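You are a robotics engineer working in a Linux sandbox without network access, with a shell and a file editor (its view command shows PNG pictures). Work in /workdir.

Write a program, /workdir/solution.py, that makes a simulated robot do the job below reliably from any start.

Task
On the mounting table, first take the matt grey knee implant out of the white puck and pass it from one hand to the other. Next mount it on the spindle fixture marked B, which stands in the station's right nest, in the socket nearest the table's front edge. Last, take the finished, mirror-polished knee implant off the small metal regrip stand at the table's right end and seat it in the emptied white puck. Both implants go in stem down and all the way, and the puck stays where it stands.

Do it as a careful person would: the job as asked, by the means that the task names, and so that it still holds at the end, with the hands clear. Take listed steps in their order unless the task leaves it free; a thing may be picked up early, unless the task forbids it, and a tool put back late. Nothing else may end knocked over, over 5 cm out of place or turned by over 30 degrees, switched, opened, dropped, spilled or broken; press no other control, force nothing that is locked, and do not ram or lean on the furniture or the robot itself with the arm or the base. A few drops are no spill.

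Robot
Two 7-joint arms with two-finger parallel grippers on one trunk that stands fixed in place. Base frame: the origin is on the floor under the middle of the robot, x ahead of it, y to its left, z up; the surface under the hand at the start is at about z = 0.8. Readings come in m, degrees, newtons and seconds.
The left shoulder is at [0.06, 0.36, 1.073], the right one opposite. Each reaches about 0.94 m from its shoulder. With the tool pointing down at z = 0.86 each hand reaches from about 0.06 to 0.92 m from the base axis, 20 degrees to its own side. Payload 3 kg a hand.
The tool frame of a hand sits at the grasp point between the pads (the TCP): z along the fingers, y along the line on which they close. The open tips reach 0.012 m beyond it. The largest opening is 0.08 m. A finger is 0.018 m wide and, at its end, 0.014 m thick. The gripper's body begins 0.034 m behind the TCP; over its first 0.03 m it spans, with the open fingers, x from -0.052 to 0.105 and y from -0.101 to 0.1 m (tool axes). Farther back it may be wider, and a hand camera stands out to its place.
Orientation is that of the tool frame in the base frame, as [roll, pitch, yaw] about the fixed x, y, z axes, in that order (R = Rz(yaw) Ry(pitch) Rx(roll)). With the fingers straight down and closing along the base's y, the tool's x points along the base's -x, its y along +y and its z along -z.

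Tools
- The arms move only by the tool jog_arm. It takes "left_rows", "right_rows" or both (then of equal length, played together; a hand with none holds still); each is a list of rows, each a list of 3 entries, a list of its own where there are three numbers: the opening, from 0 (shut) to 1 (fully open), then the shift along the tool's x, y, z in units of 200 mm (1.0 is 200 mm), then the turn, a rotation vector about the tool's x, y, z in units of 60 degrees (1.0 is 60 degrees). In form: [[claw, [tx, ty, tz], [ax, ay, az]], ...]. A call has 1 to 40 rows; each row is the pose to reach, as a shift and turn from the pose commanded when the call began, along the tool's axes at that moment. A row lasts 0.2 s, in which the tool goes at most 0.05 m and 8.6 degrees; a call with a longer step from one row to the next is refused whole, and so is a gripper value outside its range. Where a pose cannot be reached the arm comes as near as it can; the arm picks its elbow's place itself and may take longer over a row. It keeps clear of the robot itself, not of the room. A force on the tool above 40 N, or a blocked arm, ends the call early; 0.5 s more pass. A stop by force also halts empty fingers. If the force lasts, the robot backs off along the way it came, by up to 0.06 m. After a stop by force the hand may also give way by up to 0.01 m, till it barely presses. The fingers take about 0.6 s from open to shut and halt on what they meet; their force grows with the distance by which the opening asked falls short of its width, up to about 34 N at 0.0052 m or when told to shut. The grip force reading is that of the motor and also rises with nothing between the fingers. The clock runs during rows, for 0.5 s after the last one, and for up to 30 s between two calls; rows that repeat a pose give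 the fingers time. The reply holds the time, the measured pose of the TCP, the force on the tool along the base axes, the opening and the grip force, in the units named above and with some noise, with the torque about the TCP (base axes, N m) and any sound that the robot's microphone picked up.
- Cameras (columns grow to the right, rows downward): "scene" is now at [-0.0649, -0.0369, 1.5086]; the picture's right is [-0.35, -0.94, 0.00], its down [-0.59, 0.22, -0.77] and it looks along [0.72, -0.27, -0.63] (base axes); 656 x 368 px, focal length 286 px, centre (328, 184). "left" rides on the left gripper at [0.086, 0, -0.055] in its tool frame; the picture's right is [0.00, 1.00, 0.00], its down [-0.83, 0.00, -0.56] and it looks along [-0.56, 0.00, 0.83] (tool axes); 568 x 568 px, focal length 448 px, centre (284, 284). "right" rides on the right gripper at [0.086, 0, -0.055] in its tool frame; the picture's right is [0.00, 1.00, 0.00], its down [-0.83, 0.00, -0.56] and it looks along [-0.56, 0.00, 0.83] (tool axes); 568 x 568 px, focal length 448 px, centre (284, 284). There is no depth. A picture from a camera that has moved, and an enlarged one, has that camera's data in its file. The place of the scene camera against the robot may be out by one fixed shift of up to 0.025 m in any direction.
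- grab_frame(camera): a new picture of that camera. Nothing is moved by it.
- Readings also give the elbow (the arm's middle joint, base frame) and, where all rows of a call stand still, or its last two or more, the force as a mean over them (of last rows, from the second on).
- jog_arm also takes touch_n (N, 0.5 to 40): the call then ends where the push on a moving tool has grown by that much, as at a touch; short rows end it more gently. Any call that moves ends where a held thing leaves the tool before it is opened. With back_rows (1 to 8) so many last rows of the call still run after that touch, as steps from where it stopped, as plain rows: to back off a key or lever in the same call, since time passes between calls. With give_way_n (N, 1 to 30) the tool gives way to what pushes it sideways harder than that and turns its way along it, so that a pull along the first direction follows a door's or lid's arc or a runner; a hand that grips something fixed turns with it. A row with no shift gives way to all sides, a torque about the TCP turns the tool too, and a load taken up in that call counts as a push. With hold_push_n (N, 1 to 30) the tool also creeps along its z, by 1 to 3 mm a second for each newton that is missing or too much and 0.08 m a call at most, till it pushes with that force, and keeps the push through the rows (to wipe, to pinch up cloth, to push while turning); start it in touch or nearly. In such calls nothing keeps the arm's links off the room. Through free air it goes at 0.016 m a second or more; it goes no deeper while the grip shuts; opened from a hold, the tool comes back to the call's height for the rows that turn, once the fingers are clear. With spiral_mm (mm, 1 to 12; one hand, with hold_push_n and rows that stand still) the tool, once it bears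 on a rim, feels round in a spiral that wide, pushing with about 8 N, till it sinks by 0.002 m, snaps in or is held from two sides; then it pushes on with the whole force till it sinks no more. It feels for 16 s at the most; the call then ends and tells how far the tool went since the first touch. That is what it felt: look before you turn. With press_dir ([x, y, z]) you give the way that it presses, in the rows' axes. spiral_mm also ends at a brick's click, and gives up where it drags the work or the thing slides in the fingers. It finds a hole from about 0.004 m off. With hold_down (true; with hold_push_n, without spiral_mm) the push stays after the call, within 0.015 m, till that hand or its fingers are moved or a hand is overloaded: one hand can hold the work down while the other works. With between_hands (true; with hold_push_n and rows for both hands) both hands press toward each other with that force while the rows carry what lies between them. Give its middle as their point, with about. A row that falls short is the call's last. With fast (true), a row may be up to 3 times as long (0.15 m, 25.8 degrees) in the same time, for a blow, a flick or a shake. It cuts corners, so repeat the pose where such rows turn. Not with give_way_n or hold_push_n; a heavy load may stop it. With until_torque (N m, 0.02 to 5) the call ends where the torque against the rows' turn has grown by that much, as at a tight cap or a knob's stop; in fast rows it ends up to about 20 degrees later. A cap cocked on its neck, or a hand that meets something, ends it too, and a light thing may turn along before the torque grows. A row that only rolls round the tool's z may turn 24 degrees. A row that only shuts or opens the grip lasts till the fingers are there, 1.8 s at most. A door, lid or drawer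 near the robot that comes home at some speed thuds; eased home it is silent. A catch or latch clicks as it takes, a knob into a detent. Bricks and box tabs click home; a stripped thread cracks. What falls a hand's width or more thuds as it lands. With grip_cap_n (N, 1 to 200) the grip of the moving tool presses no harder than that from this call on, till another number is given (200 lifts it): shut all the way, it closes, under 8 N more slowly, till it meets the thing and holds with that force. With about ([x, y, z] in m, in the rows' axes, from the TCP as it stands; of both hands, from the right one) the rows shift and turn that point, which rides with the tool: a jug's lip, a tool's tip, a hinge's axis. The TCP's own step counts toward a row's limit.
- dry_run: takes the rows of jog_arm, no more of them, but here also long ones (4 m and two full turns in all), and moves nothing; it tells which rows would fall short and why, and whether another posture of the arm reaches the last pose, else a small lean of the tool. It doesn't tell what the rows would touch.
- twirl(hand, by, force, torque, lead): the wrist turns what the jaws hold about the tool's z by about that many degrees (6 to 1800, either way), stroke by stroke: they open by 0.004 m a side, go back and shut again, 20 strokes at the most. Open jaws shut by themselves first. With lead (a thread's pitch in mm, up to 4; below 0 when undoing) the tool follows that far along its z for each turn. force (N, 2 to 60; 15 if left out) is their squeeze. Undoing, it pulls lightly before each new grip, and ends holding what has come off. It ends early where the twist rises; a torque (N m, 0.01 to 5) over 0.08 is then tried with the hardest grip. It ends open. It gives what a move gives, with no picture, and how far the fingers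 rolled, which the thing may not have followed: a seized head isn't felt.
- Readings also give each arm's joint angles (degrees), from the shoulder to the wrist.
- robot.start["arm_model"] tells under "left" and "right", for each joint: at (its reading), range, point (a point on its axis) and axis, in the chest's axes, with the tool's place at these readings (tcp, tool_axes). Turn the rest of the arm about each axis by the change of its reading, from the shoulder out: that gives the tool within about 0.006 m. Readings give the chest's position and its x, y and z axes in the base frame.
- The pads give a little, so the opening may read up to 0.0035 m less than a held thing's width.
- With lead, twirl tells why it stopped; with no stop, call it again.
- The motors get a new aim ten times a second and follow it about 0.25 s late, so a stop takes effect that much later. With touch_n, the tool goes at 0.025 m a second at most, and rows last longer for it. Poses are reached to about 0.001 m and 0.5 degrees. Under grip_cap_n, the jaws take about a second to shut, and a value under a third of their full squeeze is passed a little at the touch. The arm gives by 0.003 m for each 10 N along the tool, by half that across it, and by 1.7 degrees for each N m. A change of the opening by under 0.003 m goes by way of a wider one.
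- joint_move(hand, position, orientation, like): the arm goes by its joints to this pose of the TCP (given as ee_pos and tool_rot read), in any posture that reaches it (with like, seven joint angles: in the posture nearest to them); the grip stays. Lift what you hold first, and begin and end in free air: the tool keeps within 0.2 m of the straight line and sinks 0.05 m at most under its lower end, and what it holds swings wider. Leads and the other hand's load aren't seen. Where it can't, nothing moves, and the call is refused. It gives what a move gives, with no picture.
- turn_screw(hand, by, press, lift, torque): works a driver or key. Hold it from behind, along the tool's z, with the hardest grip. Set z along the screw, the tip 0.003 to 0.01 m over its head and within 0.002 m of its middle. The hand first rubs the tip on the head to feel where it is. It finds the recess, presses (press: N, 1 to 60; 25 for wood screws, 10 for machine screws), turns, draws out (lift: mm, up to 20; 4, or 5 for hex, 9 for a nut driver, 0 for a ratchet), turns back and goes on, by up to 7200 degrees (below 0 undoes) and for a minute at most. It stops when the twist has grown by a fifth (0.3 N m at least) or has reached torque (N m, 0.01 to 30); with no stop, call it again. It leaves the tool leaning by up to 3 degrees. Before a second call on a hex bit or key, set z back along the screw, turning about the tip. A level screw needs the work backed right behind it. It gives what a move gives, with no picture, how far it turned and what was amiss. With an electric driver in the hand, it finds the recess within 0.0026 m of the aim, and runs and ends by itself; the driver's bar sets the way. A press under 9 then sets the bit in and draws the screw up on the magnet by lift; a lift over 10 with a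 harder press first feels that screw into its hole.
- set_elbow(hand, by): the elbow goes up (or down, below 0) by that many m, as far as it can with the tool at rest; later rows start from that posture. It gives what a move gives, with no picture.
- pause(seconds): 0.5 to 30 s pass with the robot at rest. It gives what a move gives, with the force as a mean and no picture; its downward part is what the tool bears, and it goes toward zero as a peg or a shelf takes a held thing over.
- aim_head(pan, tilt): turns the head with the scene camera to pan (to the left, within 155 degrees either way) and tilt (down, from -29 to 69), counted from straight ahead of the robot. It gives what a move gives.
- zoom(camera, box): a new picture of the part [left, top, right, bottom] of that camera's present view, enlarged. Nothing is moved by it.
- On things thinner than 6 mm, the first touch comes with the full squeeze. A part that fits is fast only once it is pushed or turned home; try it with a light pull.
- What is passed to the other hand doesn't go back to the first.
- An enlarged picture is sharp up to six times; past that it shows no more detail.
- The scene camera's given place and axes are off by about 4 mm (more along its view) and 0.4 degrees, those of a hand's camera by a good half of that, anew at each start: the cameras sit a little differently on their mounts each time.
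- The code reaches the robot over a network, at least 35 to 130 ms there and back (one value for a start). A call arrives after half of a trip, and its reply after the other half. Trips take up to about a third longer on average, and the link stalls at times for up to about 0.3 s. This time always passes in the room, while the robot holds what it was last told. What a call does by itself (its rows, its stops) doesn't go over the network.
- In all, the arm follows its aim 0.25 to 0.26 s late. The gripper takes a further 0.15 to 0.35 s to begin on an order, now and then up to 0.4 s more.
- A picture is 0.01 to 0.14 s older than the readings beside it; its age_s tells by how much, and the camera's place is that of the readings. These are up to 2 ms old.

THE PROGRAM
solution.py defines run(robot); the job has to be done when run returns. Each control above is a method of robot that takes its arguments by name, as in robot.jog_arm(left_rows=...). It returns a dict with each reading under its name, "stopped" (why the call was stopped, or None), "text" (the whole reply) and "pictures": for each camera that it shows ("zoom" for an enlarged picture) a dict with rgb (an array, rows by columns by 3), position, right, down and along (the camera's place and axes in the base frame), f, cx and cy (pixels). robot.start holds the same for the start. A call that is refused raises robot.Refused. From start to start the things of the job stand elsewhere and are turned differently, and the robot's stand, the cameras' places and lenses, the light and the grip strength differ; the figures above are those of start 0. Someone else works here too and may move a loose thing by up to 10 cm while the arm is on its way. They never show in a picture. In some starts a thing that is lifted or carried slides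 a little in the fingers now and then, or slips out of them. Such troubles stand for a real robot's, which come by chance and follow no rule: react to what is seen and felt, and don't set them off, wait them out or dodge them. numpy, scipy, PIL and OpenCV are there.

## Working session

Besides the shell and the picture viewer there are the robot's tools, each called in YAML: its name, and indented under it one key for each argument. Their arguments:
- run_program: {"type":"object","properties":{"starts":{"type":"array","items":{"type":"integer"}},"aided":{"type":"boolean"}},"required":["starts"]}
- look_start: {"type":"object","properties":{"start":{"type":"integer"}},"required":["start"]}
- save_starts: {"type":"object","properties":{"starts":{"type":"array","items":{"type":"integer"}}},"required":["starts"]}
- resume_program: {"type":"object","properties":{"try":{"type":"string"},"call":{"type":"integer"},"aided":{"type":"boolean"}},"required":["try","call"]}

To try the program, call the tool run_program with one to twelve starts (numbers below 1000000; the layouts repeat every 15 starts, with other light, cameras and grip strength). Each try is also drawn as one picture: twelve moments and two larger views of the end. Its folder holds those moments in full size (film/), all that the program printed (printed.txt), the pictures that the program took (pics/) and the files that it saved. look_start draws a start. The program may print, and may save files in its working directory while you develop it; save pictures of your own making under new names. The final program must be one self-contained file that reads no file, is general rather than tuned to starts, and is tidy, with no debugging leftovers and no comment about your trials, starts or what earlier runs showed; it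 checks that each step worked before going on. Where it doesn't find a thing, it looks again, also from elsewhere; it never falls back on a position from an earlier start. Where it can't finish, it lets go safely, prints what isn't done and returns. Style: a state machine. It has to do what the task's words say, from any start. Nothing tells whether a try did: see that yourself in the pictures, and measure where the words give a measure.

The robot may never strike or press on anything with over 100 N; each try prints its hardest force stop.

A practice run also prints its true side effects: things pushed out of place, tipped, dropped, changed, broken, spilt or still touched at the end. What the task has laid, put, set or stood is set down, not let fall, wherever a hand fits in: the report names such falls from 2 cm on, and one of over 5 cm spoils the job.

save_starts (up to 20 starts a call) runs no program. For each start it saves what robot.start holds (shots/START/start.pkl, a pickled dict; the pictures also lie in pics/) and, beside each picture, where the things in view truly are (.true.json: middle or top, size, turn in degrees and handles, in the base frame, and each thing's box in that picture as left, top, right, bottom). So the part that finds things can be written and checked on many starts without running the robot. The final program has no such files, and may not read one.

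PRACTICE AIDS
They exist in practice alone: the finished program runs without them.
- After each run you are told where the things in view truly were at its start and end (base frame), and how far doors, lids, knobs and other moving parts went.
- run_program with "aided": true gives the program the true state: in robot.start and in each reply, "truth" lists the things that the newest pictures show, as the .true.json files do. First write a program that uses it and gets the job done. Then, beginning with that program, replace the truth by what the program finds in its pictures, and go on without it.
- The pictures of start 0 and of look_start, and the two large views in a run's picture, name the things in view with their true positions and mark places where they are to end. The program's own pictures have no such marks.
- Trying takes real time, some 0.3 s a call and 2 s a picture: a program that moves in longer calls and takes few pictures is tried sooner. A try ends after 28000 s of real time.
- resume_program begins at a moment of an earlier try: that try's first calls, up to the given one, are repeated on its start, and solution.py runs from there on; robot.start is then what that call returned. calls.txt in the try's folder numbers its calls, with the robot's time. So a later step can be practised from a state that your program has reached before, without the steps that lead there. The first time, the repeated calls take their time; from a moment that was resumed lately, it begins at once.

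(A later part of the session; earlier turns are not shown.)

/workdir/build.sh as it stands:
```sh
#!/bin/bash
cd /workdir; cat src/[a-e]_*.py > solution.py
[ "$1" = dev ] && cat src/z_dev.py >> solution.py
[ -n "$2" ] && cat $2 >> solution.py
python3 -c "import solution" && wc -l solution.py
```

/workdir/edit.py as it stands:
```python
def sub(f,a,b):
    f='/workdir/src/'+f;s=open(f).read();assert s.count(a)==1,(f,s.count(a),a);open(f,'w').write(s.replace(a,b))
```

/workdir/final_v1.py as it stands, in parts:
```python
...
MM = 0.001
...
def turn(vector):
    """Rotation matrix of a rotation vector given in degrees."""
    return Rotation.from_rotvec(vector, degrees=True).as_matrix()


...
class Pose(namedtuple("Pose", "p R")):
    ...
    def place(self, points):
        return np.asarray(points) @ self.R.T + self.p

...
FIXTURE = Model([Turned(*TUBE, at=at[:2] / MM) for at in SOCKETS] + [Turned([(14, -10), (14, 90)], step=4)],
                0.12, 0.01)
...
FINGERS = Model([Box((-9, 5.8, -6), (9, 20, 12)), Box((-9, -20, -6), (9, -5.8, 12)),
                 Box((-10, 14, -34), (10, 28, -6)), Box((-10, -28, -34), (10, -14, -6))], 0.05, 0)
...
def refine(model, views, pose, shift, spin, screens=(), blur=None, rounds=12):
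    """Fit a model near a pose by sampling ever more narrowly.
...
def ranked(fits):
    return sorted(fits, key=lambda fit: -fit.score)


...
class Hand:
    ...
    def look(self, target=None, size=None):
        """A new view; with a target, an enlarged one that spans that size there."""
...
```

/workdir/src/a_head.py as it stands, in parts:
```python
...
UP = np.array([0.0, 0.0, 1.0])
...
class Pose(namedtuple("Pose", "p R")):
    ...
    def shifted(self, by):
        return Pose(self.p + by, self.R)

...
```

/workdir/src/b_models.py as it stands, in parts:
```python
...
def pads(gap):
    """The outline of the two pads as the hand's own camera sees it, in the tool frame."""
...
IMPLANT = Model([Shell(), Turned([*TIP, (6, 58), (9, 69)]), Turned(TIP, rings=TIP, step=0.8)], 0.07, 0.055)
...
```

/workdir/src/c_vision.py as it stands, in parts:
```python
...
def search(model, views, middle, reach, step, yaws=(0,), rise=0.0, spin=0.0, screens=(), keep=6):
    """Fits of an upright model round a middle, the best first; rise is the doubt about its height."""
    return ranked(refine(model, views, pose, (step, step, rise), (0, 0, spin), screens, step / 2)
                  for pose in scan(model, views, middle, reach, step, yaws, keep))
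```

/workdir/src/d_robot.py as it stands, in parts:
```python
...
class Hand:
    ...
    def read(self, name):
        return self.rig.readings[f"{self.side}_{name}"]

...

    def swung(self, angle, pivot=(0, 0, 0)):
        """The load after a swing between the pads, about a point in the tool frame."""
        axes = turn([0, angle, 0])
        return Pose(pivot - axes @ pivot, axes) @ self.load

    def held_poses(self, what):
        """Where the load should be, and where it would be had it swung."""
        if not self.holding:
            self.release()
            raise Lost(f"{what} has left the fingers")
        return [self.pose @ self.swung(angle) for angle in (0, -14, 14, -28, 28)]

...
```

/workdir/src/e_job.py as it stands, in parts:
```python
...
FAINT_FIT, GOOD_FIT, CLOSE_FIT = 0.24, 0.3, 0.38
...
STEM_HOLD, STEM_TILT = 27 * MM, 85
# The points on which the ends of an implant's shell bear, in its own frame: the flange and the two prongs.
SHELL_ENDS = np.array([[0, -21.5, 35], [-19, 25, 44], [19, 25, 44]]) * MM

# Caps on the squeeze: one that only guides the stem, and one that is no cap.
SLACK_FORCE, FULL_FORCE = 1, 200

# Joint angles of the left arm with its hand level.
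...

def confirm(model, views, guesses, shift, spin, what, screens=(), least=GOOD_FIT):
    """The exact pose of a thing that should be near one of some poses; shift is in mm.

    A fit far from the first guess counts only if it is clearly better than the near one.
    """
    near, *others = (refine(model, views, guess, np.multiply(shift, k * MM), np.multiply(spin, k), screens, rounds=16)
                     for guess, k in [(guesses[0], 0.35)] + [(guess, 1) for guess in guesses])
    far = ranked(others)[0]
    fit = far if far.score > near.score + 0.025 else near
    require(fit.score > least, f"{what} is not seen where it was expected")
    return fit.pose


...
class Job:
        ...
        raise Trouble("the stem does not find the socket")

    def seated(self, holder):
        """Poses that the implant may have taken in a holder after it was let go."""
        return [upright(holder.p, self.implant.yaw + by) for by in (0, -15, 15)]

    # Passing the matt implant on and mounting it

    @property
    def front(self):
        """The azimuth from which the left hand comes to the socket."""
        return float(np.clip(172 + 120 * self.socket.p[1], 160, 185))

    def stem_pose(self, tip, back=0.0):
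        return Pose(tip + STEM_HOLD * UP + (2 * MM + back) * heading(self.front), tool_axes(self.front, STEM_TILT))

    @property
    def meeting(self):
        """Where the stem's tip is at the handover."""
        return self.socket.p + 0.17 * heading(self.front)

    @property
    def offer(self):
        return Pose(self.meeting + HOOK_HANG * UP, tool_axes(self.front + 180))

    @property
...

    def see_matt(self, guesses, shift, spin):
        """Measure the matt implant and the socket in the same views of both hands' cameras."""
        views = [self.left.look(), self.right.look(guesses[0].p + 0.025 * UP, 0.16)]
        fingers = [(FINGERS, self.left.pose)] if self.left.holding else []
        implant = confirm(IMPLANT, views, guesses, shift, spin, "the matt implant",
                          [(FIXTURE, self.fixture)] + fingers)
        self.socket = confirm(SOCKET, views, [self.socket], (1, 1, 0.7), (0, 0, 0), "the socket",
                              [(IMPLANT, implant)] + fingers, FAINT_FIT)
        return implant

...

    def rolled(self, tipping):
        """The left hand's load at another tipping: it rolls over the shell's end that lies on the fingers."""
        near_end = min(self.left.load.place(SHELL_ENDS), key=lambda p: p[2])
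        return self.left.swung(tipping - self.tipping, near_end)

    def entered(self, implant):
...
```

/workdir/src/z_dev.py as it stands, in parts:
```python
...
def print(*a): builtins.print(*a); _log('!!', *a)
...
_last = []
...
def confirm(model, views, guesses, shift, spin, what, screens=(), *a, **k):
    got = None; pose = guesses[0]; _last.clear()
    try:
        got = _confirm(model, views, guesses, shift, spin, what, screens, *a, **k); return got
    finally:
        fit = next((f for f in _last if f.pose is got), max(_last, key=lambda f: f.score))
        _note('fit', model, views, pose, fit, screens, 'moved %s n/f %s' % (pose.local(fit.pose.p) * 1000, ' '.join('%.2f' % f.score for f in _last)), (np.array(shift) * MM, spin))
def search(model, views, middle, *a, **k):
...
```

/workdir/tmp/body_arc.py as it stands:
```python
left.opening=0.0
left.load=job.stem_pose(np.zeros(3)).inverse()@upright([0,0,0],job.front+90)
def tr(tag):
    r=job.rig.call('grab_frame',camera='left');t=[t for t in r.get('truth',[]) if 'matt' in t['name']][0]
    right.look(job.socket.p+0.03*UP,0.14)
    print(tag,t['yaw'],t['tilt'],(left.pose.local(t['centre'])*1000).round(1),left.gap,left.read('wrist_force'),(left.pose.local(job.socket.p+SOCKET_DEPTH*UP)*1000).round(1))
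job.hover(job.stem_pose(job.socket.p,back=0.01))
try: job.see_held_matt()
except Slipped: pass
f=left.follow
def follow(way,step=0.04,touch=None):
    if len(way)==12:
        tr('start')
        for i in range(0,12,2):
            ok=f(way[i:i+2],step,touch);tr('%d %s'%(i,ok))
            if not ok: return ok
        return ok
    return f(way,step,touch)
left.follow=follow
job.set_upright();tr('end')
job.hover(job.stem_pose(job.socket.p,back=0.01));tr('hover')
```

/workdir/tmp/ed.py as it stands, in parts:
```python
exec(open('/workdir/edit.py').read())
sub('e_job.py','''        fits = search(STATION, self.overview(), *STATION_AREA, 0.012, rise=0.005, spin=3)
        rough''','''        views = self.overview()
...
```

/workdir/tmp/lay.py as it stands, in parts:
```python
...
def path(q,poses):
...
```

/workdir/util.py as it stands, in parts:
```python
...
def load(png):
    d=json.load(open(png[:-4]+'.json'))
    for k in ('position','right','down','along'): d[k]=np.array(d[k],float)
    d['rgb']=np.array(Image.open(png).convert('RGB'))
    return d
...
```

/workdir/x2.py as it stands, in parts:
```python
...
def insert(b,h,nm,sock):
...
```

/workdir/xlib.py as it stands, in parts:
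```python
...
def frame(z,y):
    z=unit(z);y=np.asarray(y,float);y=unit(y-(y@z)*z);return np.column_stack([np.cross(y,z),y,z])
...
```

run_program:
  starts: [0,1,2,3,4,5,6,7,8,9]
  aided: true

```text
start 0: the program ran to its end; ended at 246 s after 103 calls; force stops 0; side effects: none; picture: runs/062_start0/film.png
truly, at the start (base frame, m): matt knee implant middle [0.53, -0.3, 0.859], turned -90.0 degrees; fixture B socket 1 top [0.845, -0.01, 1.03], turned -110.0 degrees; polished knee implant middle [0.695, -0.65, 1.029], turned -30.0 degrees; white puck socket top [0.53, -0.3, 0.82], turned -90.0 degrees; spindle fixture middle [0.9, -0.01, 1.19], turned -90.0 degrees
truly, at the end (base frame, m): matt knee implant middle [0.846, -0.009, 1.069], turned -103.0 degrees; fixture B socket 1 top [0.845, -0.01, 1.03], turned -110.0 degrees; white puck socket top [0.53, -0.3, 0.82], turned -90.0 degrees; spindle fixture middle [0.9, -0.01, 1.19], turned -90.0 degrees; catch tray middle [0.695, -0.02, 0.807], turned -90.0 degrees; right turning nest middle [0.9, -0.01, 0.959], turned to 0.0 degrees (shut 0.0, open 360.0); catch tray middle [0.695, 0.3, 0.807], turned -90.0 degrees; left turning nest middle [0.9, 0.31, 0.959], turned to 0.0 degrees (shut 0.0, open 360.0); spindle fixture middle [0.9, 0.31, 1.19], turned -90.0 degrees; middle table drawer middle [0.62, 0.257, 0.665], slid to 0.0 (shut 0.0, open 0.38)
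truly, parts that move: right turning nest turns from 0 (shut) to 360 (open) degrees: -0 at the start, -0 to -0 on the way, 0 at the end; left turning nest turns from 0 (shut) to 360 (open) degrees: 0 at the start, 0 to 0 on the way, 0 at the end; middle table drawer slides from 0 (shut) to 380 (open) mm: 0 at the start, 0 to 0 on the way, 0 at the end; right table drawer slides from 0 (shut) to 380 (open) mm: 0 at the start, 0 to 0 on the way, 0 at the end
bring_matt: the matt implant has tipped over in the fingers
bring_matt: the matt implant has tipped over in the fingers
insert_matt: the matt implant has tipped over in the fingers
Not done: seating the polished implant in the puck

start 1: the program ran to its end; ended at 176 s after 76 calls; force stops 0; side effects: none; picture: runs/062_start1/film.png
truly, at the start (base frame, m): matt knee implant middle [0.465, -0.3, 0.859], turned -90.0 degrees; fixture B socket 1 top [0.795, -0.01, 1.03], turned -110.0 degrees; polished knee implant middle [0.645, -0.65, 1.029], turned -30.0 degrees; white puck socket top [0.465, -0.3, 0.82], turned -90.0 degrees
truly, at the end (base frame, m): matt knee implant middle [0.795, -0.01, 1.069], turned -99.0 degrees; fixture B socket 1 top [0.795, -0.01, 1.03], turned -110.0 degrees; white puck socket top [0.465, -0.3, 0.82], turned -90.0 degrees; spindle fixture middle [0.85, -0.01, 1.19], turned -90.0 degrees; catch tray middle [0.63, -0.02, 0.807], turned -90.0 degrees; right turning nest middle [0.85, -0.01, 0.959], turned to -0.0 degrees (shut 0.0, open 360.0); catch tray middle [0.63, 0.3, 0.807], turned -90.0 degrees; left turning nest middle [0.85, 0.31, 0.959], turned to 0.0 degrees (shut 0.0, open 360.0); spindle fixture middle [0.85, 0.31, 1.19], turned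 -90.0 degrees; middle table drawer middle [0.57, 0.257, 0.665], slid to 0.0 (shut 0.0, open 0.38)
truly, parts that move: right turning nest turns from 0 (shut) to 360 (open) degrees: -0 at the start, -0 to -0 on the way, -0 at the end; left turning nest turns from 0 (shut) to 360 (open) degrees: 0 at the start, 0 to 0 on the way, 0 at the end; middle table drawer slides from 0 (shut) to 380 (open) mm: 0 at the start, 0 to 0 on the way, 0 at the end; right table drawer slides from 0 (shut) to 380 (open) mm: 0 at the start, 0 to 0 on the way, 0 at the end
insert_matt: the matt implant has tipped over in the fingers
Not done: seating the polished implant in the puck

start 2: the program ran to its end; ended at 223 s after 93 calls; force stops 0; side effects: none; picture: runs/062_start2/film.png
truly, at the start (base frame, m): matt knee implant middle [0.578, -0.3, 0.859], turned -90.0 degrees; fixture B socket 1 top [0.795, -0.01, 1.03], turned -110.0 degrees; polished knee implant middle [0.645, -0.65, 1.029], turned -30.0 degrees; white puck socket top [0.578, -0.3, 0.82], turned -90.0 degrees
truly, at the end (base frame, m): matt knee implant middle [0.796, -0.01, 1.069], turned -98.0 degrees; fixture B socket 1 top [0.795, -0.01, 1.03], turned -110.0 degrees; white puck socket top [0.578, -0.3, 0.82], turned -90.0 degrees; spindle fixture middle [0.85, -0.01, 1.19], turned -90.0 degrees; right turning nest middle [0.85, -0.01, 0.959], turned to -0.0 degrees (shut 0.0, open 360.0); catch tray middle [0.743, -0.02, 0.807], turned -90.0 degrees; catch tray middle [0.743, 0.3, 0.807], turned -90.0 degrees; left turning nest middle [0.85, 0.31, 0.959], turned to 0.0 degrees (shut 0.0, open 360.0); spindle fixture middle [0.85, 0.31, 1.19], turned -90.0 degrees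; carrier puck middle [0.578, -0.3, 0.823], turned -90.0 degrees; middle table drawer middle [0.57, 0.257, 0.665], slid to 0.0 (shut 0.0, open 0.38)
truly, parts that move: right turning nest turns from 0 (shut) to 360 (open) degrees: -0 at the start, -0 to -0 on the way, -0 at the end; left turning nest turns from 0 (shut) to 360 (open) degrees: 0 at the start, 0 to 0 on the way, 0 at the end; middle table drawer slides from 0 (shut) to 380 (open) mm: 0 at the start, 0 to 0 on the way, 0 at the end; right table drawer slides from 0 (shut) to 380 (open) mm: 0 at the start, 0 to 0 on the way, 0 at the end
bring_matt: the matt implant has tipped over in the fingers
insert_matt: the matt implant has tipped over in the fingers
Not done: seating the polished implant in the puck

start 3: the program ran to its end; ended at 194 s after 81 calls; force stops 0; side effects: none; picture: runs/062_start3/film.png
truly, at the start (base frame, m): matt knee implant middle [0.447, -0.3, 0.859], turned -90.0 degrees; fixture B socket 1 top [0.795, -0.01, 1.03], turned -110.0 degrees; polished knee implant middle [0.645, -0.65, 1.029], turned -30.0 degrees; white puck socket top [0.447, -0.3, 0.82], turned -90.0 degrees
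truly, at the end (base frame, m): matt knee implant middle [0.793, -0.009, 1.069], turned -99.0 degrees; fixture B socket 1 top [0.795, -0.01, 1.03], turned -110.0 degrees; white puck socket top [0.447, -0.3, 0.82], turned -90.0 degrees; spindle fixture middle [0.85, -0.01, 1.19], turned -90.0 degrees; catch tray middle [0.612, -0.02, 0.807], turned -90.0 degrees; right turning nest middle [0.85, -0.01, 0.959], turned to -0.0 degrees (shut 0.0, open 360.0); catch tray middle [0.612, 0.3, 0.807], turned -90.0 degrees; left turning nest middle [0.85, 0.31, 0.959], turned to 0.0 degrees (shut 0.0, open 360.0); spindle fixture middle [0.85, 0.31, 1.19], turned -90.0 degrees; middle table drawer middle [0.57, 0.257, 0.665], slid to 0.0 (shut 0.0, open 0.38)
truly, parts that move: right turning nest turns from 0 (shut) to 360 (open) degrees: -0 at the start, -0 to -0 on the way, -0 at the end; left turning nest turns from 0 (shut) to 360 (open) degrees: 0 at the start, 0 to 0 on the way, 0 at the end; middle table drawer slides from 0 (shut) to 380 (open) mm: 0 at the start, 0 to 0 on the way, 0 at the end; right table drawer slides from 0 (shut) to 380 (open) mm: 0 at the start, 0 to 0 on the way, 0 at the end
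bring_matt: the matt implant has tipped over in the fingers
Not done: seating the polished implant in the puck

start 4: the program ran to its end; ended at 189 s after 81 calls; force stops 0; side effects: none; picture: runs/062_start4/film.png
truly, at the start (base frame, m): matt knee implant middle [0.452, -0.3, 0.859], turned -90.0 degrees; fixture B socket 1 top [0.795, -0.01, 1.03], turned -110.0 degrees; polished knee implant middle [0.645, -0.65, 1.029], turned -30.0 degrees; white puck socket top [0.452, -0.3, 0.82], turned -90.0 degrees; spindle fixture middle [0.85, -0.01, 1.19], turned -90.0 degrees
truly, at the end (base frame, m): matt knee implant middle [0.583, -0.171, 0.838], turned -148.0 degrees; fixture B socket 1 top [0.795, -0.01, 1.03], turned -110.0 degrees; polished knee implant middle [0.645, -0.65, 1.029], turned -30.0 degrees; white puck socket top [0.452, -0.3, 0.82], turned -90.0 degrees; catch tray middle [0.617, -0.02, 0.807], turned -90.0 degrees; right turning nest middle [0.85, -0.01, 0.959], turned to -0.1 degrees (shut 0.0, open 360.0); spindle fixture middle [0.85, -0.01, 1.19], turned -90.0 degrees; left turning nest middle [0.85, 0.31, 0.959], turned to 0.0 degrees (shut 0.0, open 360.0); spindle fixture middle [0.85, 0.31, 1.19], turned -90.0 degrees; middle table drawer middle [0.57, 0.257, 0.665], slid to 0.0 (shut 0.0, open 0.38)
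truly, parts that move: right turning nest turns from 0 (shut) to 360 (open) degrees: -0 at the start, -0.1 to -0 on the way, -0.1 at the end; left turning nest turns from 0 (shut) to 360 (open) degrees: 0 at the start, 0 to 0 on the way, 0 at the end; middle table drawer slides from 0 (shut) to 380 (open) mm: 0 at the start, 0 to 0 on the way, 0 at the end; right table drawer slides from 0 (shut) to 380 (open) mm: 0 at the start, 0 to 0 on the way, 0 at the end; air pressure knob turns from 0 (shut) to 1080 (open) degrees: 1080 at the start, 1080 to 1080 on the way, 1080 at the end
insert_matt: the matt implant has tipped over in the fingers
bring_matt: the matt implant is not seen where it was expected
bring_matt: the matt implant is not seen where it was expected
bring_matt: the matt implant is not seen where it was expected
bring_matt: the matt implant is not seen where it was expected
Not done: mounting the matt implant on fixture B; seating the polished implant in the puck

start 5: the program ran to its end; ended at 251 s after 106 calls; force stops 0; side effects: none; picture: runs/062_start5/film.png
truly, at the start (base frame, m): matt knee implant middle [0.505, -0.3, 0.859], turned -90.0 degrees; fixture B socket 1 top [0.845, -0.01, 1.03], turned -110.0 degrees; polished knee implant middle [0.695, -0.65, 1.029], turned -30.0 degrees; white puck socket top [0.505, -0.3, 0.82], turned -90.0 degrees
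truly, at the end (base frame, m): matt knee implant middle [0.846, -0.01, 1.069], turned -99.0 degrees; fixture B socket 1 top [0.845, -0.01, 1.03], turned -110.0 degrees; white puck socket top [0.505, -0.3, 0.82], turned -90.0 degrees; spindle fixture middle [0.9, -0.01, 1.19], turned -90.0 degrees; catch tray middle [0.67, -0.02, 0.807], turned -90.0 degrees; right turning nest middle [0.9, -0.01, 0.959], turned to -0.0 degrees (shut 0.0, open 360.0); catch tray middle [0.67, 0.3, 0.807], turned -90.0 degrees; left turning nest middle [0.9, 0.31, 0.959], turned to 0.0 degrees (shut 0.0, open 360.0); spindle fixture middle [0.9, 0.31, 1.19], turned -90.0 degrees; middle table drawer middle [0.62, 0.257, 0.665], slid to 0.0 (shut 0.0, open 0.38)
truly, parts that move: right turning nest turns from 0 (shut) to 360 (open) degrees: -0 at the start, -0 to -0 on the way, -0 at the end; left turning nest turns from 0 (shut) to 360 (open) degrees: 0 at the start, 0 to 0 on the way, 0 at the end; middle table drawer slides from 0 (shut) to 380 (open) mm: 0 at the start, 0 to 0 on the way, 0 at the end; right table drawer slides from 0 (shut) to 380 (open) mm: 0 at the start, 0 to 0 on the way, 0 at the end
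insert_matt: the matt implant has tipped over in the fingers
bring_matt: the matt implant has tipped over in the fingers
insert_matt: the matt implant has tipped over in the fingers
Not done: seating the polished implant in the puck

start 6: the program ran to its end; ended at 233 s after 101 calls; force stops 0; side effects: none; picture: runs/062_start6/film.png
truly, at the start (base frame, m): matt knee implant middle [0.552, -0.25, 0.859], turned -90.0 degrees; fixture B socket 1 top [0.745, 0.04, 1.03], turned -110.0 degrees; polished knee implant middle [0.595, -0.6, 1.029], turned -30.0 degrees; white puck socket top [0.552, -0.25, 0.82], turned -90.0 degrees; spindle fixture middle [0.8, 0.04, 1.19], turned -90.0 degrees
truly, at the end (base frame, m): matt knee implant middle [0.746, 0.04, 1.069], turned -88.0 degrees; fixture B socket 1 top [0.745, 0.04, 1.03], turned -110.0 degrees; white puck socket top [0.553, -0.25, 0.82], turned -90.0 degrees; spindle fixture middle [0.8, 0.04, 1.19], turned -90.0 degrees; right turning nest middle [0.8, 0.04, 0.959], turned to 0.0 degrees (shut 0.0, open 360.0); catch tray middle [0.717, 0.03, 0.807], turned -90.0 degrees; left turning nest middle [0.8, 0.36, 0.959], turned to 0.0 degrees (shut 0.0, open 360.0); carrier puck middle [0.553, -0.25, 0.823], turned -90.0 degrees; catch tray middle [0.717, 0.35, 0.807], turned -90.0 degrees; spindle fixture middle [0.8, 0.36, 1.19], turned -90.0 degrees; middle table drawer middle [0.52, 0.307, 0.665], slid to 0.0 (shut 0.0, open 0.38)
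truly, parts that move: right turning nest turns from 0 (shut) to 360 (open) degrees: -0 at the start, -0 to -0 on the way, 0 at the end; left turning nest turns from 0 (shut) to 360 (open) degrees: 0 at the start, 0 to 0 on the way, 0 at the end; middle table drawer slides from 0 (shut) to 380 (open) mm: 0 at the start, 0 to 0 on the way, 0 at the end; right table drawer slides from 0 (shut) to 380 (open) mm: 0 at the start, 0 to 0 on the way, 0 at the end
bring_matt: the matt implant has tipped over in the fingers
bring_matt: the matt implant has tipped over in the fingers
bring_matt: the matt implant has tipped over in the fingers
Not done: seating the polished implant in the puck

start 7: the program ran to its end; ended at 238 s after 107 calls; force stops 0; side effects: none; picture: runs/062_start7/film.png
truly, at the start (base frame, m): matt knee implant middle [0.536, -0.25, 0.859], turned -90.0 degrees; fixture B socket 1 top [0.845, 0.04, 1.03], turned -110.0 degrees; polished knee implant middle [0.695, -0.6, 1.029], turned -30.0 degrees; white puck socket top [0.536, -0.25, 0.82], turned -90.0 degrees; spindle fixture middle [0.9, 0.04, 1.19], turned -90.0 degrees; right turning nest middle [0.9, 0.04, 0.959], turned to -0.0 degrees (shut 0.0, open 360.0)
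truly, at the end (base frame, m): matt knee implant middle [0.843, 0.041, 1.069], turned -97.0 degrees; fixture B socket 1 top [0.845, 0.04, 1.03], turned -110.0 degrees; white puck socket top [0.536, -0.25, 0.82], turned -90.0 degrees; spindle fixture middle [0.9, 0.04, 1.19], turned -90.0 degrees; catch tray middle [0.701, 0.03, 0.807], turned -90.0 degrees; right turning nest middle [0.9, 0.04, 0.959], turned to 0.1 degrees (shut 0.0, open 360.0); catch tray middle [0.701, 0.35, 0.807], turned -90.0 degrees; left turning nest middle [0.9, 0.36, 0.959], turned to 0.0 degrees (shut 0.0, open 360.0); spindle fixture middle [0.9, 0.36, 1.19], turned -90.0 degrees; middle table drawer middle [0.62, 0.307, 0.665], slid to 0.0 (shut 0.0, open 0.38); carrier puck middle [0.536, -0.25, 0.823], turned -90.0 degrees
truly, parts that move: right turning nest turns from 0 (shut) to 360 (open) degrees: -0 at the start, -0 to 0.1 on the way, 0.1 at the end; left turning nest turns from 0 (shut) to 360 (open) degrees: 0 at the start, 0 to 0 on the way, 0 at the end; middle table drawer slides from 0 (shut) to 380 (open) mm: 0 at the start, 0 to 0 on the way, 0 at the end; right table drawer slides from 0 (shut) to 380 (open) mm: 0 at the start, 0 to 0 on the way, 0 at the end
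bring_matt: the matt implant has tipped over in the fingers
bring_matt: the matt implant has tipped over in the fingers
insert_matt: the matt implant has tipped over in the fingers
Not done: seating the polished implant in the puck

start 8: the program ran to its end; ended at 210 s after 93 calls; force stops 0; side effects: none; picture: runs/062_start8/film.png
truly, at the start (base frame, m): matt knee implant middle [0.428, -0.35, 0.859], turned -90.0 degrees; fixture B socket 1 top [0.745, -0.06, 1.03], turned -110.0 degrees; polished knee implant middle [0.595, -0.7, 1.029], turned -30.0 degrees; white puck socket top [0.428, -0.35, 0.82], turned -90.0 degrees; spindle fixture middle [0.8, -0.06, 1.19], turned -90.0 degrees
truly, at the end (base frame, m): matt knee implant middle [0.745, -0.06, 1.069], turned -105.0 degrees; fixture B socket 1 top [0.745, -0.06, 1.03], turned -110.0 degrees; polished knee implant middle [0.595, -0.7, 1.029], turned -30.0 degrees; white puck socket top [0.428, -0.35, 0.82], turned -90.0 degrees; spindle fixture middle [0.8, -0.06, 1.19], turned -90.0 degrees; right turning nest middle [0.8, -0.06, 0.959], turned to -0.1 degrees (shut 0.0, open 360.0); catch tray middle [0.593, -0.07, 0.807], turned -90.0 degrees; catch tray middle [0.593, 0.25, 0.807], turned -90.0 degrees; left turning nest middle [0.8, 0.26, 0.959], turned to 0.0 degrees (shut 0.0, open 360.0); spindle fixture middle [0.8, 0.26, 1.19], turned -90.0 degrees; middle table drawer middle [0.52, 0.207, 0.665], slid to 0.0 (shut 0.0, open 0.38)
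truly, parts that move: right turning nest turns from 0 (shut) to 360 (open) degrees: -0 at the start, -0.1 to -0 on the way, -0.1 at the end; left turning nest turns from 0 (shut) to 360 (open) degrees: 0 at the start, 0 to 0 on the way, 0 at the end; middle table drawer slides from 0 (shut) to 380 (open) mm: 0 at the start, 0 to 0 on the way, 0 at the end; right table drawer slides from 0 (shut) to 380 (open) mm: 0 at the start, 0 to 0 on the way, 0 at the end
bring_matt: the matt implant has tipped over in the fingers
insert_matt: the matt implant has tipped over in the fingers
Not done: seating the polished implant in the puck

start 9: the program ran to its end; ended at 209 s after 88 calls; force stops 0; side effects: none; picture: runs/062_start9/film.png
truly, at the start (base frame, m): matt knee implant middle [0.411, -0.3, 0.859], turned -90.0 degrees; fixture B socket 1 top [0.745, -0.01, 1.03], turned -110.0 degrees; polished knee implant middle [0.578, -0.666, 1.029], turned 133.0 degrees; white puck socket top [0.411, -0.3, 0.82], turned -90.0 degrees
truly, at the end (base frame, m): matt knee implant middle [0.555, -0.116, 0.838], turned -42.0 degrees; fixture B socket 1 top [0.745, -0.01, 1.03], turned -110.0 degrees; polished knee implant middle [0.578, -0.666, 1.029], turned 133.0 degrees; white puck socket top [0.411, -0.3, 0.82], turned -90.0 degrees; catch tray middle [0.579, -0.011, 0.807], turned -93.0 degrees; right turning nest middle [0.8, -0.01, 0.959], turned to 0.1 degrees (shut 0.0, open 360.0); spindle fixture middle [0.8, -0.01, 1.19], turned -90.0 degrees; left turning nest middle [0.8, 0.31, 0.959], turned to 0.0 degrees (shut 0.0, open 360.0); spindle fixture middle [0.8, 0.31, 1.19], turned -90.0 degrees; middle table drawer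 middle [0.52, 0.257, 0.665], slid to 0.0 (shut 0.0, open 0.38)
truly, parts that move: right turning nest turns from 0 (shut) to 360 (open) degrees: -0 at the start, -0 to 0.1 on the way, 0.1 at the end; left turning nest turns from 0 (shut) to 360 (open) degrees: 0 at the start, 0 to 0 on the way, 0 at the end; middle table drawer slides from 0 (shut) to 380 (open) mm: 0 at the start, 0 to 0 on the way, 0 at the end; right table drawer slides from 0 (shut) to 380 (open) mm: 0 at the start, 0 to 0 on the way, 0 at the end; air pressure knob turns from 0 (shut) to 1080 (open) degrees: 1080 at the start, 1080 to 1080 on the way, 1080 at the end; air shut-off valve turns from 0 (shut) to 90 (open) degrees: 90 at the start, 90 to 90 on the way, 90 at the end
bring_matt: the matt implant has tipped over in the fingers
insert_matt: the matt implant has tipped over in the fingers
bring_matt: the matt implant is not seen where it was expected
bring_matt: the matt implant is not seen where it was expected
bring_matt: the matt implant is not seen where it was expected
Not done: mounting the matt implant on fixture B; seating the polished implant in the puck
```

```bash
cd /workdir && cat > slips.py <<'E'
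import sys,glob,re
for d in sorted(glob.glob('runs/%s*'%sys.argv[1]),key=lambda d:int(d.split('start')[1])):
    L=open(d+'/log.txt').read().split('\n');o=[];on=False;st=''
    for l in L:
        l=re.sub(' +',' ',l)
        if l.startswith('=='): st=l[3:]; o.append('|UP' if st=='set_upright' else '|CHK' if st=='check_matt' else '')
        if l.startswith('!! slip'): on=True;o.append('<%s>'%re.sub(r'array|[\[\]()]','',l[8:]))
        elif on and l.startswith('fit IMPLANT'):
            o.append('%s:%s/%s(%s)'%(re.search(r"\['(\d+)",l).group(1),re.search(r'lean (\S+)',l).group(1),re.search(r'tilt \S+/(\S+)',l).group(1) if 'tilt' in l else '',re.search(r'score (\S+)',l).group(1)[1:]))
        elif on and 'stopped in' in l: o.append('[%s z%s]'%(l.split()[0],re.search(r'\[\S+ \S+ (\S+)\]',l).group(1)))
    print(d[5:],' '.join(x for x in o if x))
E
python3 slips.py 062
```

```text
062_start0 <short -99.0, 68,  8.8, -0.1, -8.1 0.0115> 049:67.9/68(.44) |UP [52 z1.0863] [54 z1.0726] 057:57.6/57(.47) |UP [62 z1.0335] 065:1.2/1(.49) 068:0.2/0(.48) <short -97.0, 52,  2.6, 0.2, -3.7 0.0115> [73 z1.0717] 074:51.6/52(.47) |UP 082:0.8/0(.46) 085:0.3/1(.45) 089:0.7/0(.47) |CHK 093:3.7/4(.46) [97 z1.0783] 101:0.1/0(.48)
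062_start1 <long -99.0, 68,  9.4, 0.3, -8.  0.0116> 052:66.0/67(.37) |UP 060:2.0/2(.49) 063:0.6/0(.50) <cap -99.0, 0, -11.8, 0.1, 5.4 0.0117> 070:2.2/0(.50) |CHK 074:0.3/0(.48)
062_start2 <short -99.0, 67,  8.8, 0. , -8.6 0.0113> 047:67.0/67(.40) |UP 055:2.6/2(.43) 058:1.3/0(.42) <short -100.0, 25, -4.1, -0.6, 13.3 0.0114> [62 z1.0894] 064:23.8/24(.43) |UP [67 z1.0595] 072:2.5/2(.45) 075:0.2/1(.41) 079:0.4/1(.46) |CHK 083:2.9/3(.48) [87 z1.0799] 091:0.0/0(.47)
062_start3 <long -100.0, 67,  8.6, 0.8, -9.  0.0119> 048:67.3/67(.42) |UP [51 z1.0858] 056:4.1/4(.47) 059:0.7/0(.48) [61 z1.0819] 063:0.3/0(.46) 067:0.7/1(.47) |CHK 071:5.3/5(.46) [75 z1.0793] 079:4.7/5(.45)
062_start4 <long -99.0, 91, 10.8, -0.2, 4.8 0.0105> [54 z1.0735] 055:89.5/90(.46) |UP [60 z1.0606] 063:13.8/73(.16) 066:3.1/74(.15) 069:14.7/74(.17) 072:36.4/73(.18) [79 z0.8465]
062_start5 <long -99.0, 67,  9.2, 0.3, -9.8 0.0118> 051:67.6/67(.33) |UP [56 z1.0713] [57 z1.0711] 059:56.2/56(.40) |UP 067:3.4/3(.47) 070:1.4/1(.47) <cap -99.0, 17, -9.1, 0.5, 0.4 0.0117> [75 z1.086] 077:14.2/15(.44) |UP [80 z1.0468] 085:6.9/8(.44) 088:0.1/1(.43) 092:0.7/1(.47) |CHK 096:3.5/3(.39) [100 z1.0806] 104:0.6/0(.42)
062_start6 <long -93.0, 68,  9.4, -0.2, -8.7 0.0118> 048:67.5/67(.39) |UP [53 z1.0725] 056:57.3/57(.44) |UP [61 z1.0468] 064:14.3/14(.45) |UP [67 z1.0505] 072:2.7/2(.46) 075:0.8/1(.47) [77 z1.0824] 079:0.3/1(.46) [81 z1.0824] 083:0.5/1(.47) 087:1.0/1(.46) |CHK 091:3.5/4(.49) [95 z1.0796] 099:0.4/0(.50)
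062_start7 <short -94.0, 68,  9.2, 0.1, -8.  0.0119> 049:67.9/68(.43) |UP [54 z1.0827] 057:62.2/62(.47) |UP [60 z1.0832] 065:3.4/3(.39) 068:0.3/1(.45) <short -93.0, 26, -3.2, 0. , 13.1 0.0113> [72 z1.0901] 074:26.2/26(.43) |UP 082:3.5/3(.43) 085:0.7/0(.37) [87 z1.0826] 089:0.5/1(.38) 093:0.6/0(.37) |CHK 097:5.1/5(.48) [101 z1.0809] 105:5.0/5(.48)
062_start8 <short -105.0, 68,  8.8, -0.2, -8.7 0.0117> 047:67.1/67(.45) |UP 055:3.7/3(.54) 058:0.8/0(.51) <short -102.0, 30, -1.9, 0.2, 11.7 0.0117> [62 z1.0913] 064:30.1/30(.45) |UP 072:3.6/3(.51) 075:0.5/0(.47) 079:0.7/0(.53) |CHK 083:3.6/4(.50) [87 z1.0792] 091:0.1/0(.53)
062_start9 <short -99.0, 67,  9.2, 0.4, -8.4 0.0115> 048:67.5/67(.42) |UP 056:2.9/3(.48) 059:0.4/0(.52) <short -96.0, 74, 9.5, 0.2, 3.8 0.0113> [64 z1.0746] 065:73.9/74(.43) |UP [70 z1.048] 073:31.9/37(.27) 076:32.2/37(.28) 079:32.3/37(.28) [86 z0.8403]
```

```bash
cd /workdir && sed -n '/slip/,$p' runs/062_start6/log.txt | cut -c1-160 | sed -n '1,34p'; sed -n '/slip/,$p' runs/062_start5/log.txt | cut -c1-160 | sed -n '1,14p'; python3 resume.py 062_start6 47 tmp/body_arc.py && ./build.sh dev tmp/extra.py
```

```text
!! slip long [(-93.0, 68, array([ 9.4, -0.2, -8.7]))] 0.0118
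== watch_socket
   45 t91 jog right 18 [0.5544, -0.1481, 1.1739] g79.9 F [0.1, 0.1, -0.2] q [18, -5, 5, 109, 1, 76, -58]  
   46 t93 jog right 8 [0.7147, -0.1421, 1.175] g79.9 F [0.0, -1.5, -0.6] q [9, 16, 2, 90, 38, 66, -83]  
== bring_matt
   47 t95 jog left 10 [0.7348, 0.0418, 1.0984] g11.8 F [0.1, -0.2, -2.3] q [84, 42, -68, 100, -136, 16, -182]  
fit IMPLANT ['048_left', '049_zoom'] score 0.39 p [ 689.8   43.6 1075.2] yaw -92.6 lean 67.5 ERR [-0.2  0.2  0.2] yaw -0.6 tilt 67.5/67 moved [  0.2 -47.2   2.9
fit SOCKET ['048_left', '049_zoom'] score 0.40 p [ 745.3   39.6 1030.3] yaw 0.0 lean 0.0 ERR [ 0.3 -0.4  0.3] yaw 0.0 tilt 0.0/0 moved [ 0.1 -0.1  0.4] n/f 0.40
!! bring_matt: the matt implant has tipped over in the fingers
== set_upright
   50 t103 jog left 4 [0.7313, 0.0214, 1.1008] g11.8 F [-0.1, 0.2, -2.4] q [87, 45, -70, 100, -133, 22, -182]  
   51 t106 jog left 10 [0.7328, 0.0217, 1.0859] g11.8 F [0.8, -0.7, -1.8] q [86, 46, -68, 100, -133, 23, -181]  
   52 t107 jog left 1 [0.7328, 0.0216, 1.0858] g12.0 F [-0.2, 0.2, -2.3] q [86, 46, -68, 100, -133, 23, -181]  
   53 t110 jog left 36 [0.7201, 0.0211, 1.0725] g11.9 F [-0.1, 0.1, 0.6] q [88, 47, -69, 103, -132, 25, -180] stopped in row 15 (left hand): the force on the to
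   54 t112 jog left 1 [0.7206, 0.0206, 1.073] g11.7 F [-1.3, 0.5, 0.4] q [88, 46, -69, 103, -132, 25, -180]  
== bring_matt
   55 t113 jog left 4 [0.7325, 0.0403, 1.0974] g11.7 F [-0.4, 0.9, -3.7] q [85, 42, -69, 100, -136, 16, -181]  
fit IMPLANT ['056_left', '057_zoom'] score 0.44 p [ 692.8   42.4 1074.3] yaw -86.4 lean 57.3 ERR [ 0.6 -0.3 -0.6] yaw -0.4 tilt 57.3/57 moved [ -0.6 -38.8   0.9
fit SOCKET ['056_left', '057_zoom'] score 0.40 p [ 745.2   39.8 1030.4] yaw 0.0 lean 0.0 ERR [ 0.2 -0.2  0.4] yaw 0.0 tilt 0.0/0 moved [-0.1  0.1  0.1] n/f 0.40
!! bring_matt: the matt implant has tipped over in the fingers
== set_upright
   58 t120 jog left 4 [0.7268, 0.0544, 1.0999] g11.7 F [0.1, 0.9, -2.9] q [87, 41, -70, 105, -140, 24, -178]  
   59 t123 jog left 13 [0.727, 0.0545, 1.0798] g11.7 F [0.4, 0.0, -3.3] q [87, 43, -68, 106, -140, 26, -176]  
   60 t124 jog left 1 [0.7272, 0.0547, 1.0795] g11.9 F [0.2, 0.8, -2.2] q [87, 43, -68, 106, -139, 26, -176]  
   61 t130 jog left 36 [0.7123, 0.0547, 1.0468] g12.0 F [0.7, 1.0, -0.3] q [88, 44, -67, 110, -139, 30, -174] stopped in row 25 (left hand): the held thing left
   62 t131 jog left 1 [0.7125, 0.0549, 1.0479] g11.6 F [0.5, 1.6, 0.4] q [88, 44, -67, 110, -138, 30, -174]  
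== bring_matt
   63 t133 jog left 5 [0.7318, 0.0388, 1.1007] g11.6 F [0.9, -0.1, -3.2] q [85, 42, -69, 100, -136, 16, -182]  
fit IMPLANT ['064_left', '065_zoom'] score 0.45 p [ 723.5   39.5 1070.9] yaw -85.8 lean 14.3 ERR [ 0.1 -0.  -0.3] yaw 0.2 tilt 14.3/14 moved [-1.5 -6.9 -7.5] n/
fit SOCKET ['064_left', '065_zoom'] score 0.37 p [ 745.4   39.8 1030.2] yaw 0.0 lean 0.0 ERR [ 0.4 -0.2  0.2] yaw 0.0 tilt 0.0/0 moved [ 0.2  0.  -0.2] n/f 0.37
!! bring_matt: the matt implant has tipped over in the fingers
== set_upright
   66 t141 jog left 4 [0.7146, 0.0565, 1.1] g11.6 F [-0.7, 0.7, -2.0] q [90, 40, -72, 108, -139, 25, -178]  
   67 t147 jog left 29 [0.714, 0.0573, 1.0505] g11.6 F [1.9, -1.9, -1.1] q [88, 44, -68, 109, -139, 30, -174] stopped in row 27 (left hand): the force on the to
!! slip long [(-99.0, 67, array([ 9.2,  0.3, -9.8]))] 0.0118
== insert_matt
   50 t106 jog left 4 [0.8419, -0.0093, 1.0885] g11.8 F [-0.5, 0.0, 0.5] q [60, 63, -64, 59, -132, 0, -174]  
fit IMPLANT ['051_left', '052_zoom'] score 0.33 p [ 796.5   -2.6 1065.3] yaw -98.6 lean 67.6 ERR [0.1 0.1 0.2] yaw 0.4 tilt 67.6/67 moved [ -0.2 -49.    2.8] n/
fit SOCKET ['051_left', '052_zoom'] score 0.40 p [ 844.5   -9.9 1030.5] yaw 0.0 lean 0.0 ERR [-0.5  0.1  0.5] yaw 0.0 tilt 0.0/0 moved [ 0.1  0.  -0.1] n/f 0.40
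!! insert_matt: the matt implant has tipped over in the fingers
== set_upright
   53 t114 jog left 4 [0.836, 0.01, 1.0997] g11.8 F [0.3, 0.0, 0.4] q [63, 56, -60, 70, -144, 12, -168]  
   54 t116 jog left 10 [0.837, 0.0109, 1.086] g11.8 F [0.2, 1.0, -0.4] q [64, 58, -60, 71, -143, 13, -169]  
   55 t118 jog left 1 [0.8371, 0.0107, 1.0856] g11.9 F [-0.6, 0.2, 0.2] q [64, 58, -60, 71, -143, 13, -169]  
   56 t122 jog left 36 [0.8203, 0.0131, 1.0713] g11.8 F [-3.5, 0.7, 0.9] q [67, 56, -60, 78, -145, 18, -166] stopped in row 16 (left hand): the force on the too
   57 t122 jog left 1 [0.8198, 0.013, 1.0711] g11.4 F [-0.8, 0.7, -0.3] q [68, 56, -60, 78, -144, 17, -167] stopped in row 1 (left hand): the held thing left th
== bring_matt
   58 t124 jog left 4 [0.8322, -0.0092, 1.099] g11.4 F [-0.5, 0.3, -2.3] q [62, 60, -63, 63, -135, 2, -174]  
1227 solution.py
```

resume_program:
  try: "062_start6"
  call: 47
  aided: true

```text
start 6: the program crashed; ended at 97 s after 5 calls; force stops 0; side effects: casting is still touched; picture: runs/063_start6/film.png
truly, at the start (base frame, m): matt knee implant middle [0.552, -0.25, 0.859], turned -90.0 degrees; fixture B socket 1 top [0.745, 0.04, 1.03], turned -110.0 degrees; polished knee implant middle [0.595, -0.6, 1.029], turned -30.0 degrees; white puck socket top [0.552, -0.25, 0.82], turned -90.0 degrees; spindle fixture middle [0.8, 0.04, 1.19], turned -90.0 degrees
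truly, at the end (base frame, m): matt knee implant middle [0.723, 0.041, 1.091], turned -93.0 degrees; fixture B socket 1 top [0.745, 0.04, 1.03], turned -110.0 degrees; white puck socket top [0.553, -0.25, 0.82], turned -90.0 degrees; spindle fixture middle [0.8, 0.04, 1.19], turned -90.0 degrees; right turning nest middle [0.8, 0.04, 0.959], turned to -0.0 degrees (shut 0.0, open 360.0); catch tray middle [0.717, 0.03, 0.807], turned -90.0 degrees; spindle fixture middle [0.8, 0.36, 1.19], turned -90.0 degrees; left turning nest middle [0.8, 0.36, 0.959], turned to 0.0 degrees (shut 0.0, open 360.0); carrier puck middle [0.553, -0.25, 0.823], turned -90.0 degrees; catch tray middle [0.717, 0.35, 0.807], turned -90.0 degrees
truly, parts that move: right turning nest turns from 0 (shut) to 360 (open) degrees: -0 at the start, -0 to -0 on the way, -0 at the end; left turning nest turns from 0 (shut) to 360 (open) degrees: 0 at the start, 0 to 0 on the way, 0 at the end; middle table drawer slides from 0 (shut) to 380 (open) mm: 0 at the start, 0 to 0 on the way, 0 at the end; right table drawer slides from 0 (shut) to 380 (open) mm: 0 at the start, 0 to 0 on the way, 0 at the end
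Traceback (most recent call last):
  File "solution.py", line 1213, in run
    try: job.see_held_matt()
         ~~~~~~~~~~~~~~~~~^^
  File "solution.py", line 962, in see_held_matt
    implant = self.implant = self.see_matt(guesses, (2, 4, 4), (6, 1.5, 5))
                             ~~~~~~~~~~~~~^^^^^^^^^^^^^^^^^^^^^^^^^^^^^^^^^
  File "solution.py", line 938, in see_matt
    implant = confirm(IMPLANT, views, guesses, shift, spin, "the matt implant",
  File "solution.py", line 1182, in confirm
    got = _confirm(model, views, guesses, shift, spin, what, screens, *a, **k); return got
  File "solution.py", line 671, in confirm
    require(fit.score > least, f"{what} is not seen where it was expected")
    ~~~~~~~^^^^^^^^^^^^^^^^^^^^^^^^^^^^^^^^^^^^^^^^^^^^^^^^^^^^^^^^^^^^^^^^
  File "solution.py", line 457, in require
    raise Trouble(complaint)
<run_path>.Trouble: the matt implant is not seen where it was expected
```

```bash
cd /workdir && python3 - <<'E'
from edit import sub
sub('e_job.py','''    def see_matt(self, guesses, shift, spin):
        """Measure the matt implant and the socket in the same views of both hands' cameras."""
        views = [self.left.look(), self.right.look(guesses[0].p + 0.025 * UP, 0.16)]
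        fingers = [(FINGERS, self.left.pose)] if self.left.holding else []
        implant = confirm(IMPLANT, views, guesses, shift, spin, "the matt implant",
                          [(FIXTURE, self.fixture)] + fingers)
''','''    def see_matt(self, guesses, shift, spin, long_shots=()):
        """Measure the matt implant and the socket in the same views of both hands' cameras."""
        views = [self.left.look(), self.right.look(guesses[0].p + 0.025 * UP, 0.16)]
        fingers = [(FINGERS, self.left.pose)] if self.left.holding else []
        implant = confirm(IMPLANT, views, guesses, shift, spin, "the matt implant",
                          [(FIXTURE, self.fixture)] + fingers, long_shots=long_shots)
''')
sub('e_job.py','''def confirm(model, views, guesses, shift, spin, what, screens=(), least=GOOD_FIT):
    """The exact pose of a thing that should be near one of some poses; shift is in mm.

    A fit far from the first guess counts only if it is clearly better than the near one.
    """
    near, *others = (refine(model, views, guess, np.multiply(shift, k * MM), np.multiply(spin, k), screens, rounds=16)
                     for guess, k in [(guesses[0], 0.35)] + [(guess, 1) for guess in guesses])
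    far = ranked(others)[0]
    fit = far if far.score > near.score + 0.025 else near
''','''def confirm(model, views, guesses, shift, spin, what, screens=(), least=GOOD_FIT, long_shots=()):
    """The exact pose of a thing that should be near one of some poses; shift is in mm.

    A fit far from the first guess counts only if it is clearly better than the near one.
    The long shots are further guesses, tried only if no fit is close.
    """
    def fitted(poses, doubt=1.0, rounds=16):
        return ranked(refine(model, views, pose, np.multiply(shift, doubt * MM), np.multiply(spin, doubt), screens,
                             rounds=rounds) for pose in poses)

    near, far = fitted(guesses[:1], 0.35)[0], fitted(guesses)[0]
    fit = far if far.score > near.score + 0.025 else near
    if fit.score < CLOSE_FIT:
        hopefuls = fitted(long_shots, rounds=4)[:5]
        fit = ranked([fit] + fitted(hopeful.pose for hopeful in hopefuls))[0]
''')
sub('e_job.py','''    def rolled(self, tipping):
        """The left hand's load at another tipping: it rolls over the shell's end that lies on the fingers."""
        near_end = min(self.left.load.place(SHELL_ENDS), key=lambda p: p[2])
        return self.left.swung(tipping - self.tipping, near_end)
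''','''    @property
    def near_end(self):
        """The shell's end that lies on the left fingers, in the implant's frame."""
        return SHELL_ENDS[0] if self.left.load.R[:, 1] @ [1, 0, 1] > 0 else SHELL_ENDS[1:].mean(0)

    def rolled(self, tipping, pivot):
        """The left hand's load at a tipping, with its near end on a pivot in the tool frame."""
        axes = turn([0, tipping - self.tipping, 0]) @ self.left.load.R
        return Pose(pivot - axes @ self.near_end, axes)
''')
E
grep -n "rolled\|near_end" src/*.py; python3 - <<'E'
import pickle,glob,sys
sys.path.insert(0,'/workdir')
import numpy as np
np.set_printoptions(precision=1,suppress=True)
import re
from scipy.spatial.transform import Rotation
import importlib.util
src=open('/workdir/final_v1.py').read();G={};exec(src,G)
Pose=G['Pose']
import json
for d in sorted(glob.glob('/workdir/runs/062*')+glob.glob('/workdir/runs/059*')+['/workdir/runs/058_start123456']):
    for r in pickle.load(open(d+'/fits.pkl','rb')):
        if r['model']=='IMPLANT' and r['views'][0][0].endswith('left') and r['state'] in('bring_matt','insert_matt') and r['score']>0.32:
            f=glob.glob(d+'/pics/*_left.json')
            print(d[-10:],r['views'][0][0],end=' ')
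            break
    print()
    break
print(open(f[0]).read()[:600])
E
```

```text
src/e_job.py:331:    def near_end(self):
src/e_job.py:335:    def rolled(self, tipping, pivot):
src/e_job.py:338:        return Pose(pivot - axes @ self.near_end, axes)
src/e_job.py:346:        guesses = hand.held_poses("the matt implant") + [hand.pose @ self.rolled(a) for a in range(5, 100, 15)]
src/e_job.py:370:        far_end = max(SHELL_ENDS, key=lambda end: self.rolled(0).place(end)[2])
src/e_job.py:371:        astray = self.rolled(0).place(STEM_HOLD * UP)[2]
src/e_job.py:372:        loads = [self.rolled(self.tipping - t * (self.tipping + 2)).shifted([0, 0, -t * astray])
tart123456 002_left 
{"position": [0.6712, 0.044, 1.0177], "right": [0.0577, 0.9984, -0.0015], "down": [-0.4883, 0.0295, 0.8721], "along": [0.8708, -0.0495, 0.4892], "f": 447.5, "cx": 284.0, "cy": 284.0, "age_s": 0.097}
```

```bash
cd /workdir && python3 - <<'E'
from edit import sub
sub('e_job.py','''    @property
    def near_end(self):
        """The shell's end that lies on the left fingers, in the implant's frame."""
        return SHELL_ENDS[0] if self.left.load.R[:, 1] @ [1, 0, 1] > 0 else SHELL_ENDS[1:].mean(0)

    def rolled(self, tipping, pivot):
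        """The left hand's load at a tipping, with its near end on a pivot in the tool frame."""
        axes = turn([0, tipping - self.tipping, 0]) @ self.left.load.R
        return Pose(pivot - axes @ self.near_end, axes)
''','''    @property
    def shell_ends(self):
        """The middle of the held shell's end that lies on the left fingers, and the end farthest from the palm."""
        near, _, far = sorted(SHELL_ENDS, key=lambda end: self.left.swung(-self.tipping).place(end)[2])
        return near * [0, 1, 1], far

    def rolled(self, tipping, rest):
        """The left hand's load at a tipping, with its near end at a point of the tool frame."""
        axes = self.left.swung(tipping - self.tipping).R
        return Pose(rest - axes @ self.shell_ends[0], axes)
''')
sub('e_job.py','''        guesses = hand.held_poses("the matt implant") + [hand.pose @ self.rolled(a) for a in range(5, 100, 15)]
        implant = self.implant = self.see_matt(guesses, (2, 4, 4), (6, 1.5, 5))
''','''        guesses = hand.held_poses("the matt implant")
        toppled = [hand.pose @ self.rolled(tipping, SHELL_REST + [0, 0, ahead * MM])
                   for tipping in range(5, 100, 10) for ahead in range(-7, 25, 7)]
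        implant = self.implant = self.see_matt(guesses, (2, 4, 4), (6, 1.5, 5), toppled)
''')
sub('e_job.py','''        far_end = max(SHELL_ENDS, key=lambda end: self.rolled(0).place(end)[2])
        astray = self.rolled(0).place(STEM_HOLD * UP)[2]
        loads = [self.rolled(self.tipping - t * (self.tipping + 2)).shifted([0, 0, -t * astray])
                 for t in np.linspace(0, 1, 12)]
''','''        near_end, far_end = self.shell_ends
        rests = np.linspace(hand.load.place(near_end), SHELL_REST, 12)
        loads = list(map(self.rolled, np.linspace(self.tipping, -2, 12), rests))
''')
sub('e_job.py','''SHELL_ENDS = np.array([[0, -21.5, 35], [-19, 25, 44], [19, 25, 44]]) * MM
''','''SHELL_ENDS = np.array([[0, -21.5, 35], [-19, 25, 44], [19, 25, 44]]) * MM

# Where the shell's near end lies on the left fingers, in the tool frame.
SHELL_REST = np.array([-9.5, 0, -21.5]) * MM
''')
sub('d_robot.py','''    def swung(self, angle, pivot=(0, 0, 0)):
        """The load after a swing between the pads, about a point in the tool frame."""
        axes = turn([0, angle, 0])
        return Pose(pivot - axes @ pivot, axes) @ self.load
''','''    def swung(self, angle):
        """The load after a swing between the pads."""
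        return Pose(np.zeros(3), turn([0, angle, 0])) @ self.load
''')
s=open('src/z_dev.py').read()
s=s.replace("' '.join('%.2f' % f.score for f in _last))","' '.join('%.2f' % f.score for f in (_last if len(_last) < 12 else _last[:6] + _last[-5:])))")
open('src/z_dev.py','w').write(s)
E
python3 resume.py 062_start6 47 tmp/body_arc.py && ./build.sh dev tmp/extra.py
```

```text
1242 solution.py
```

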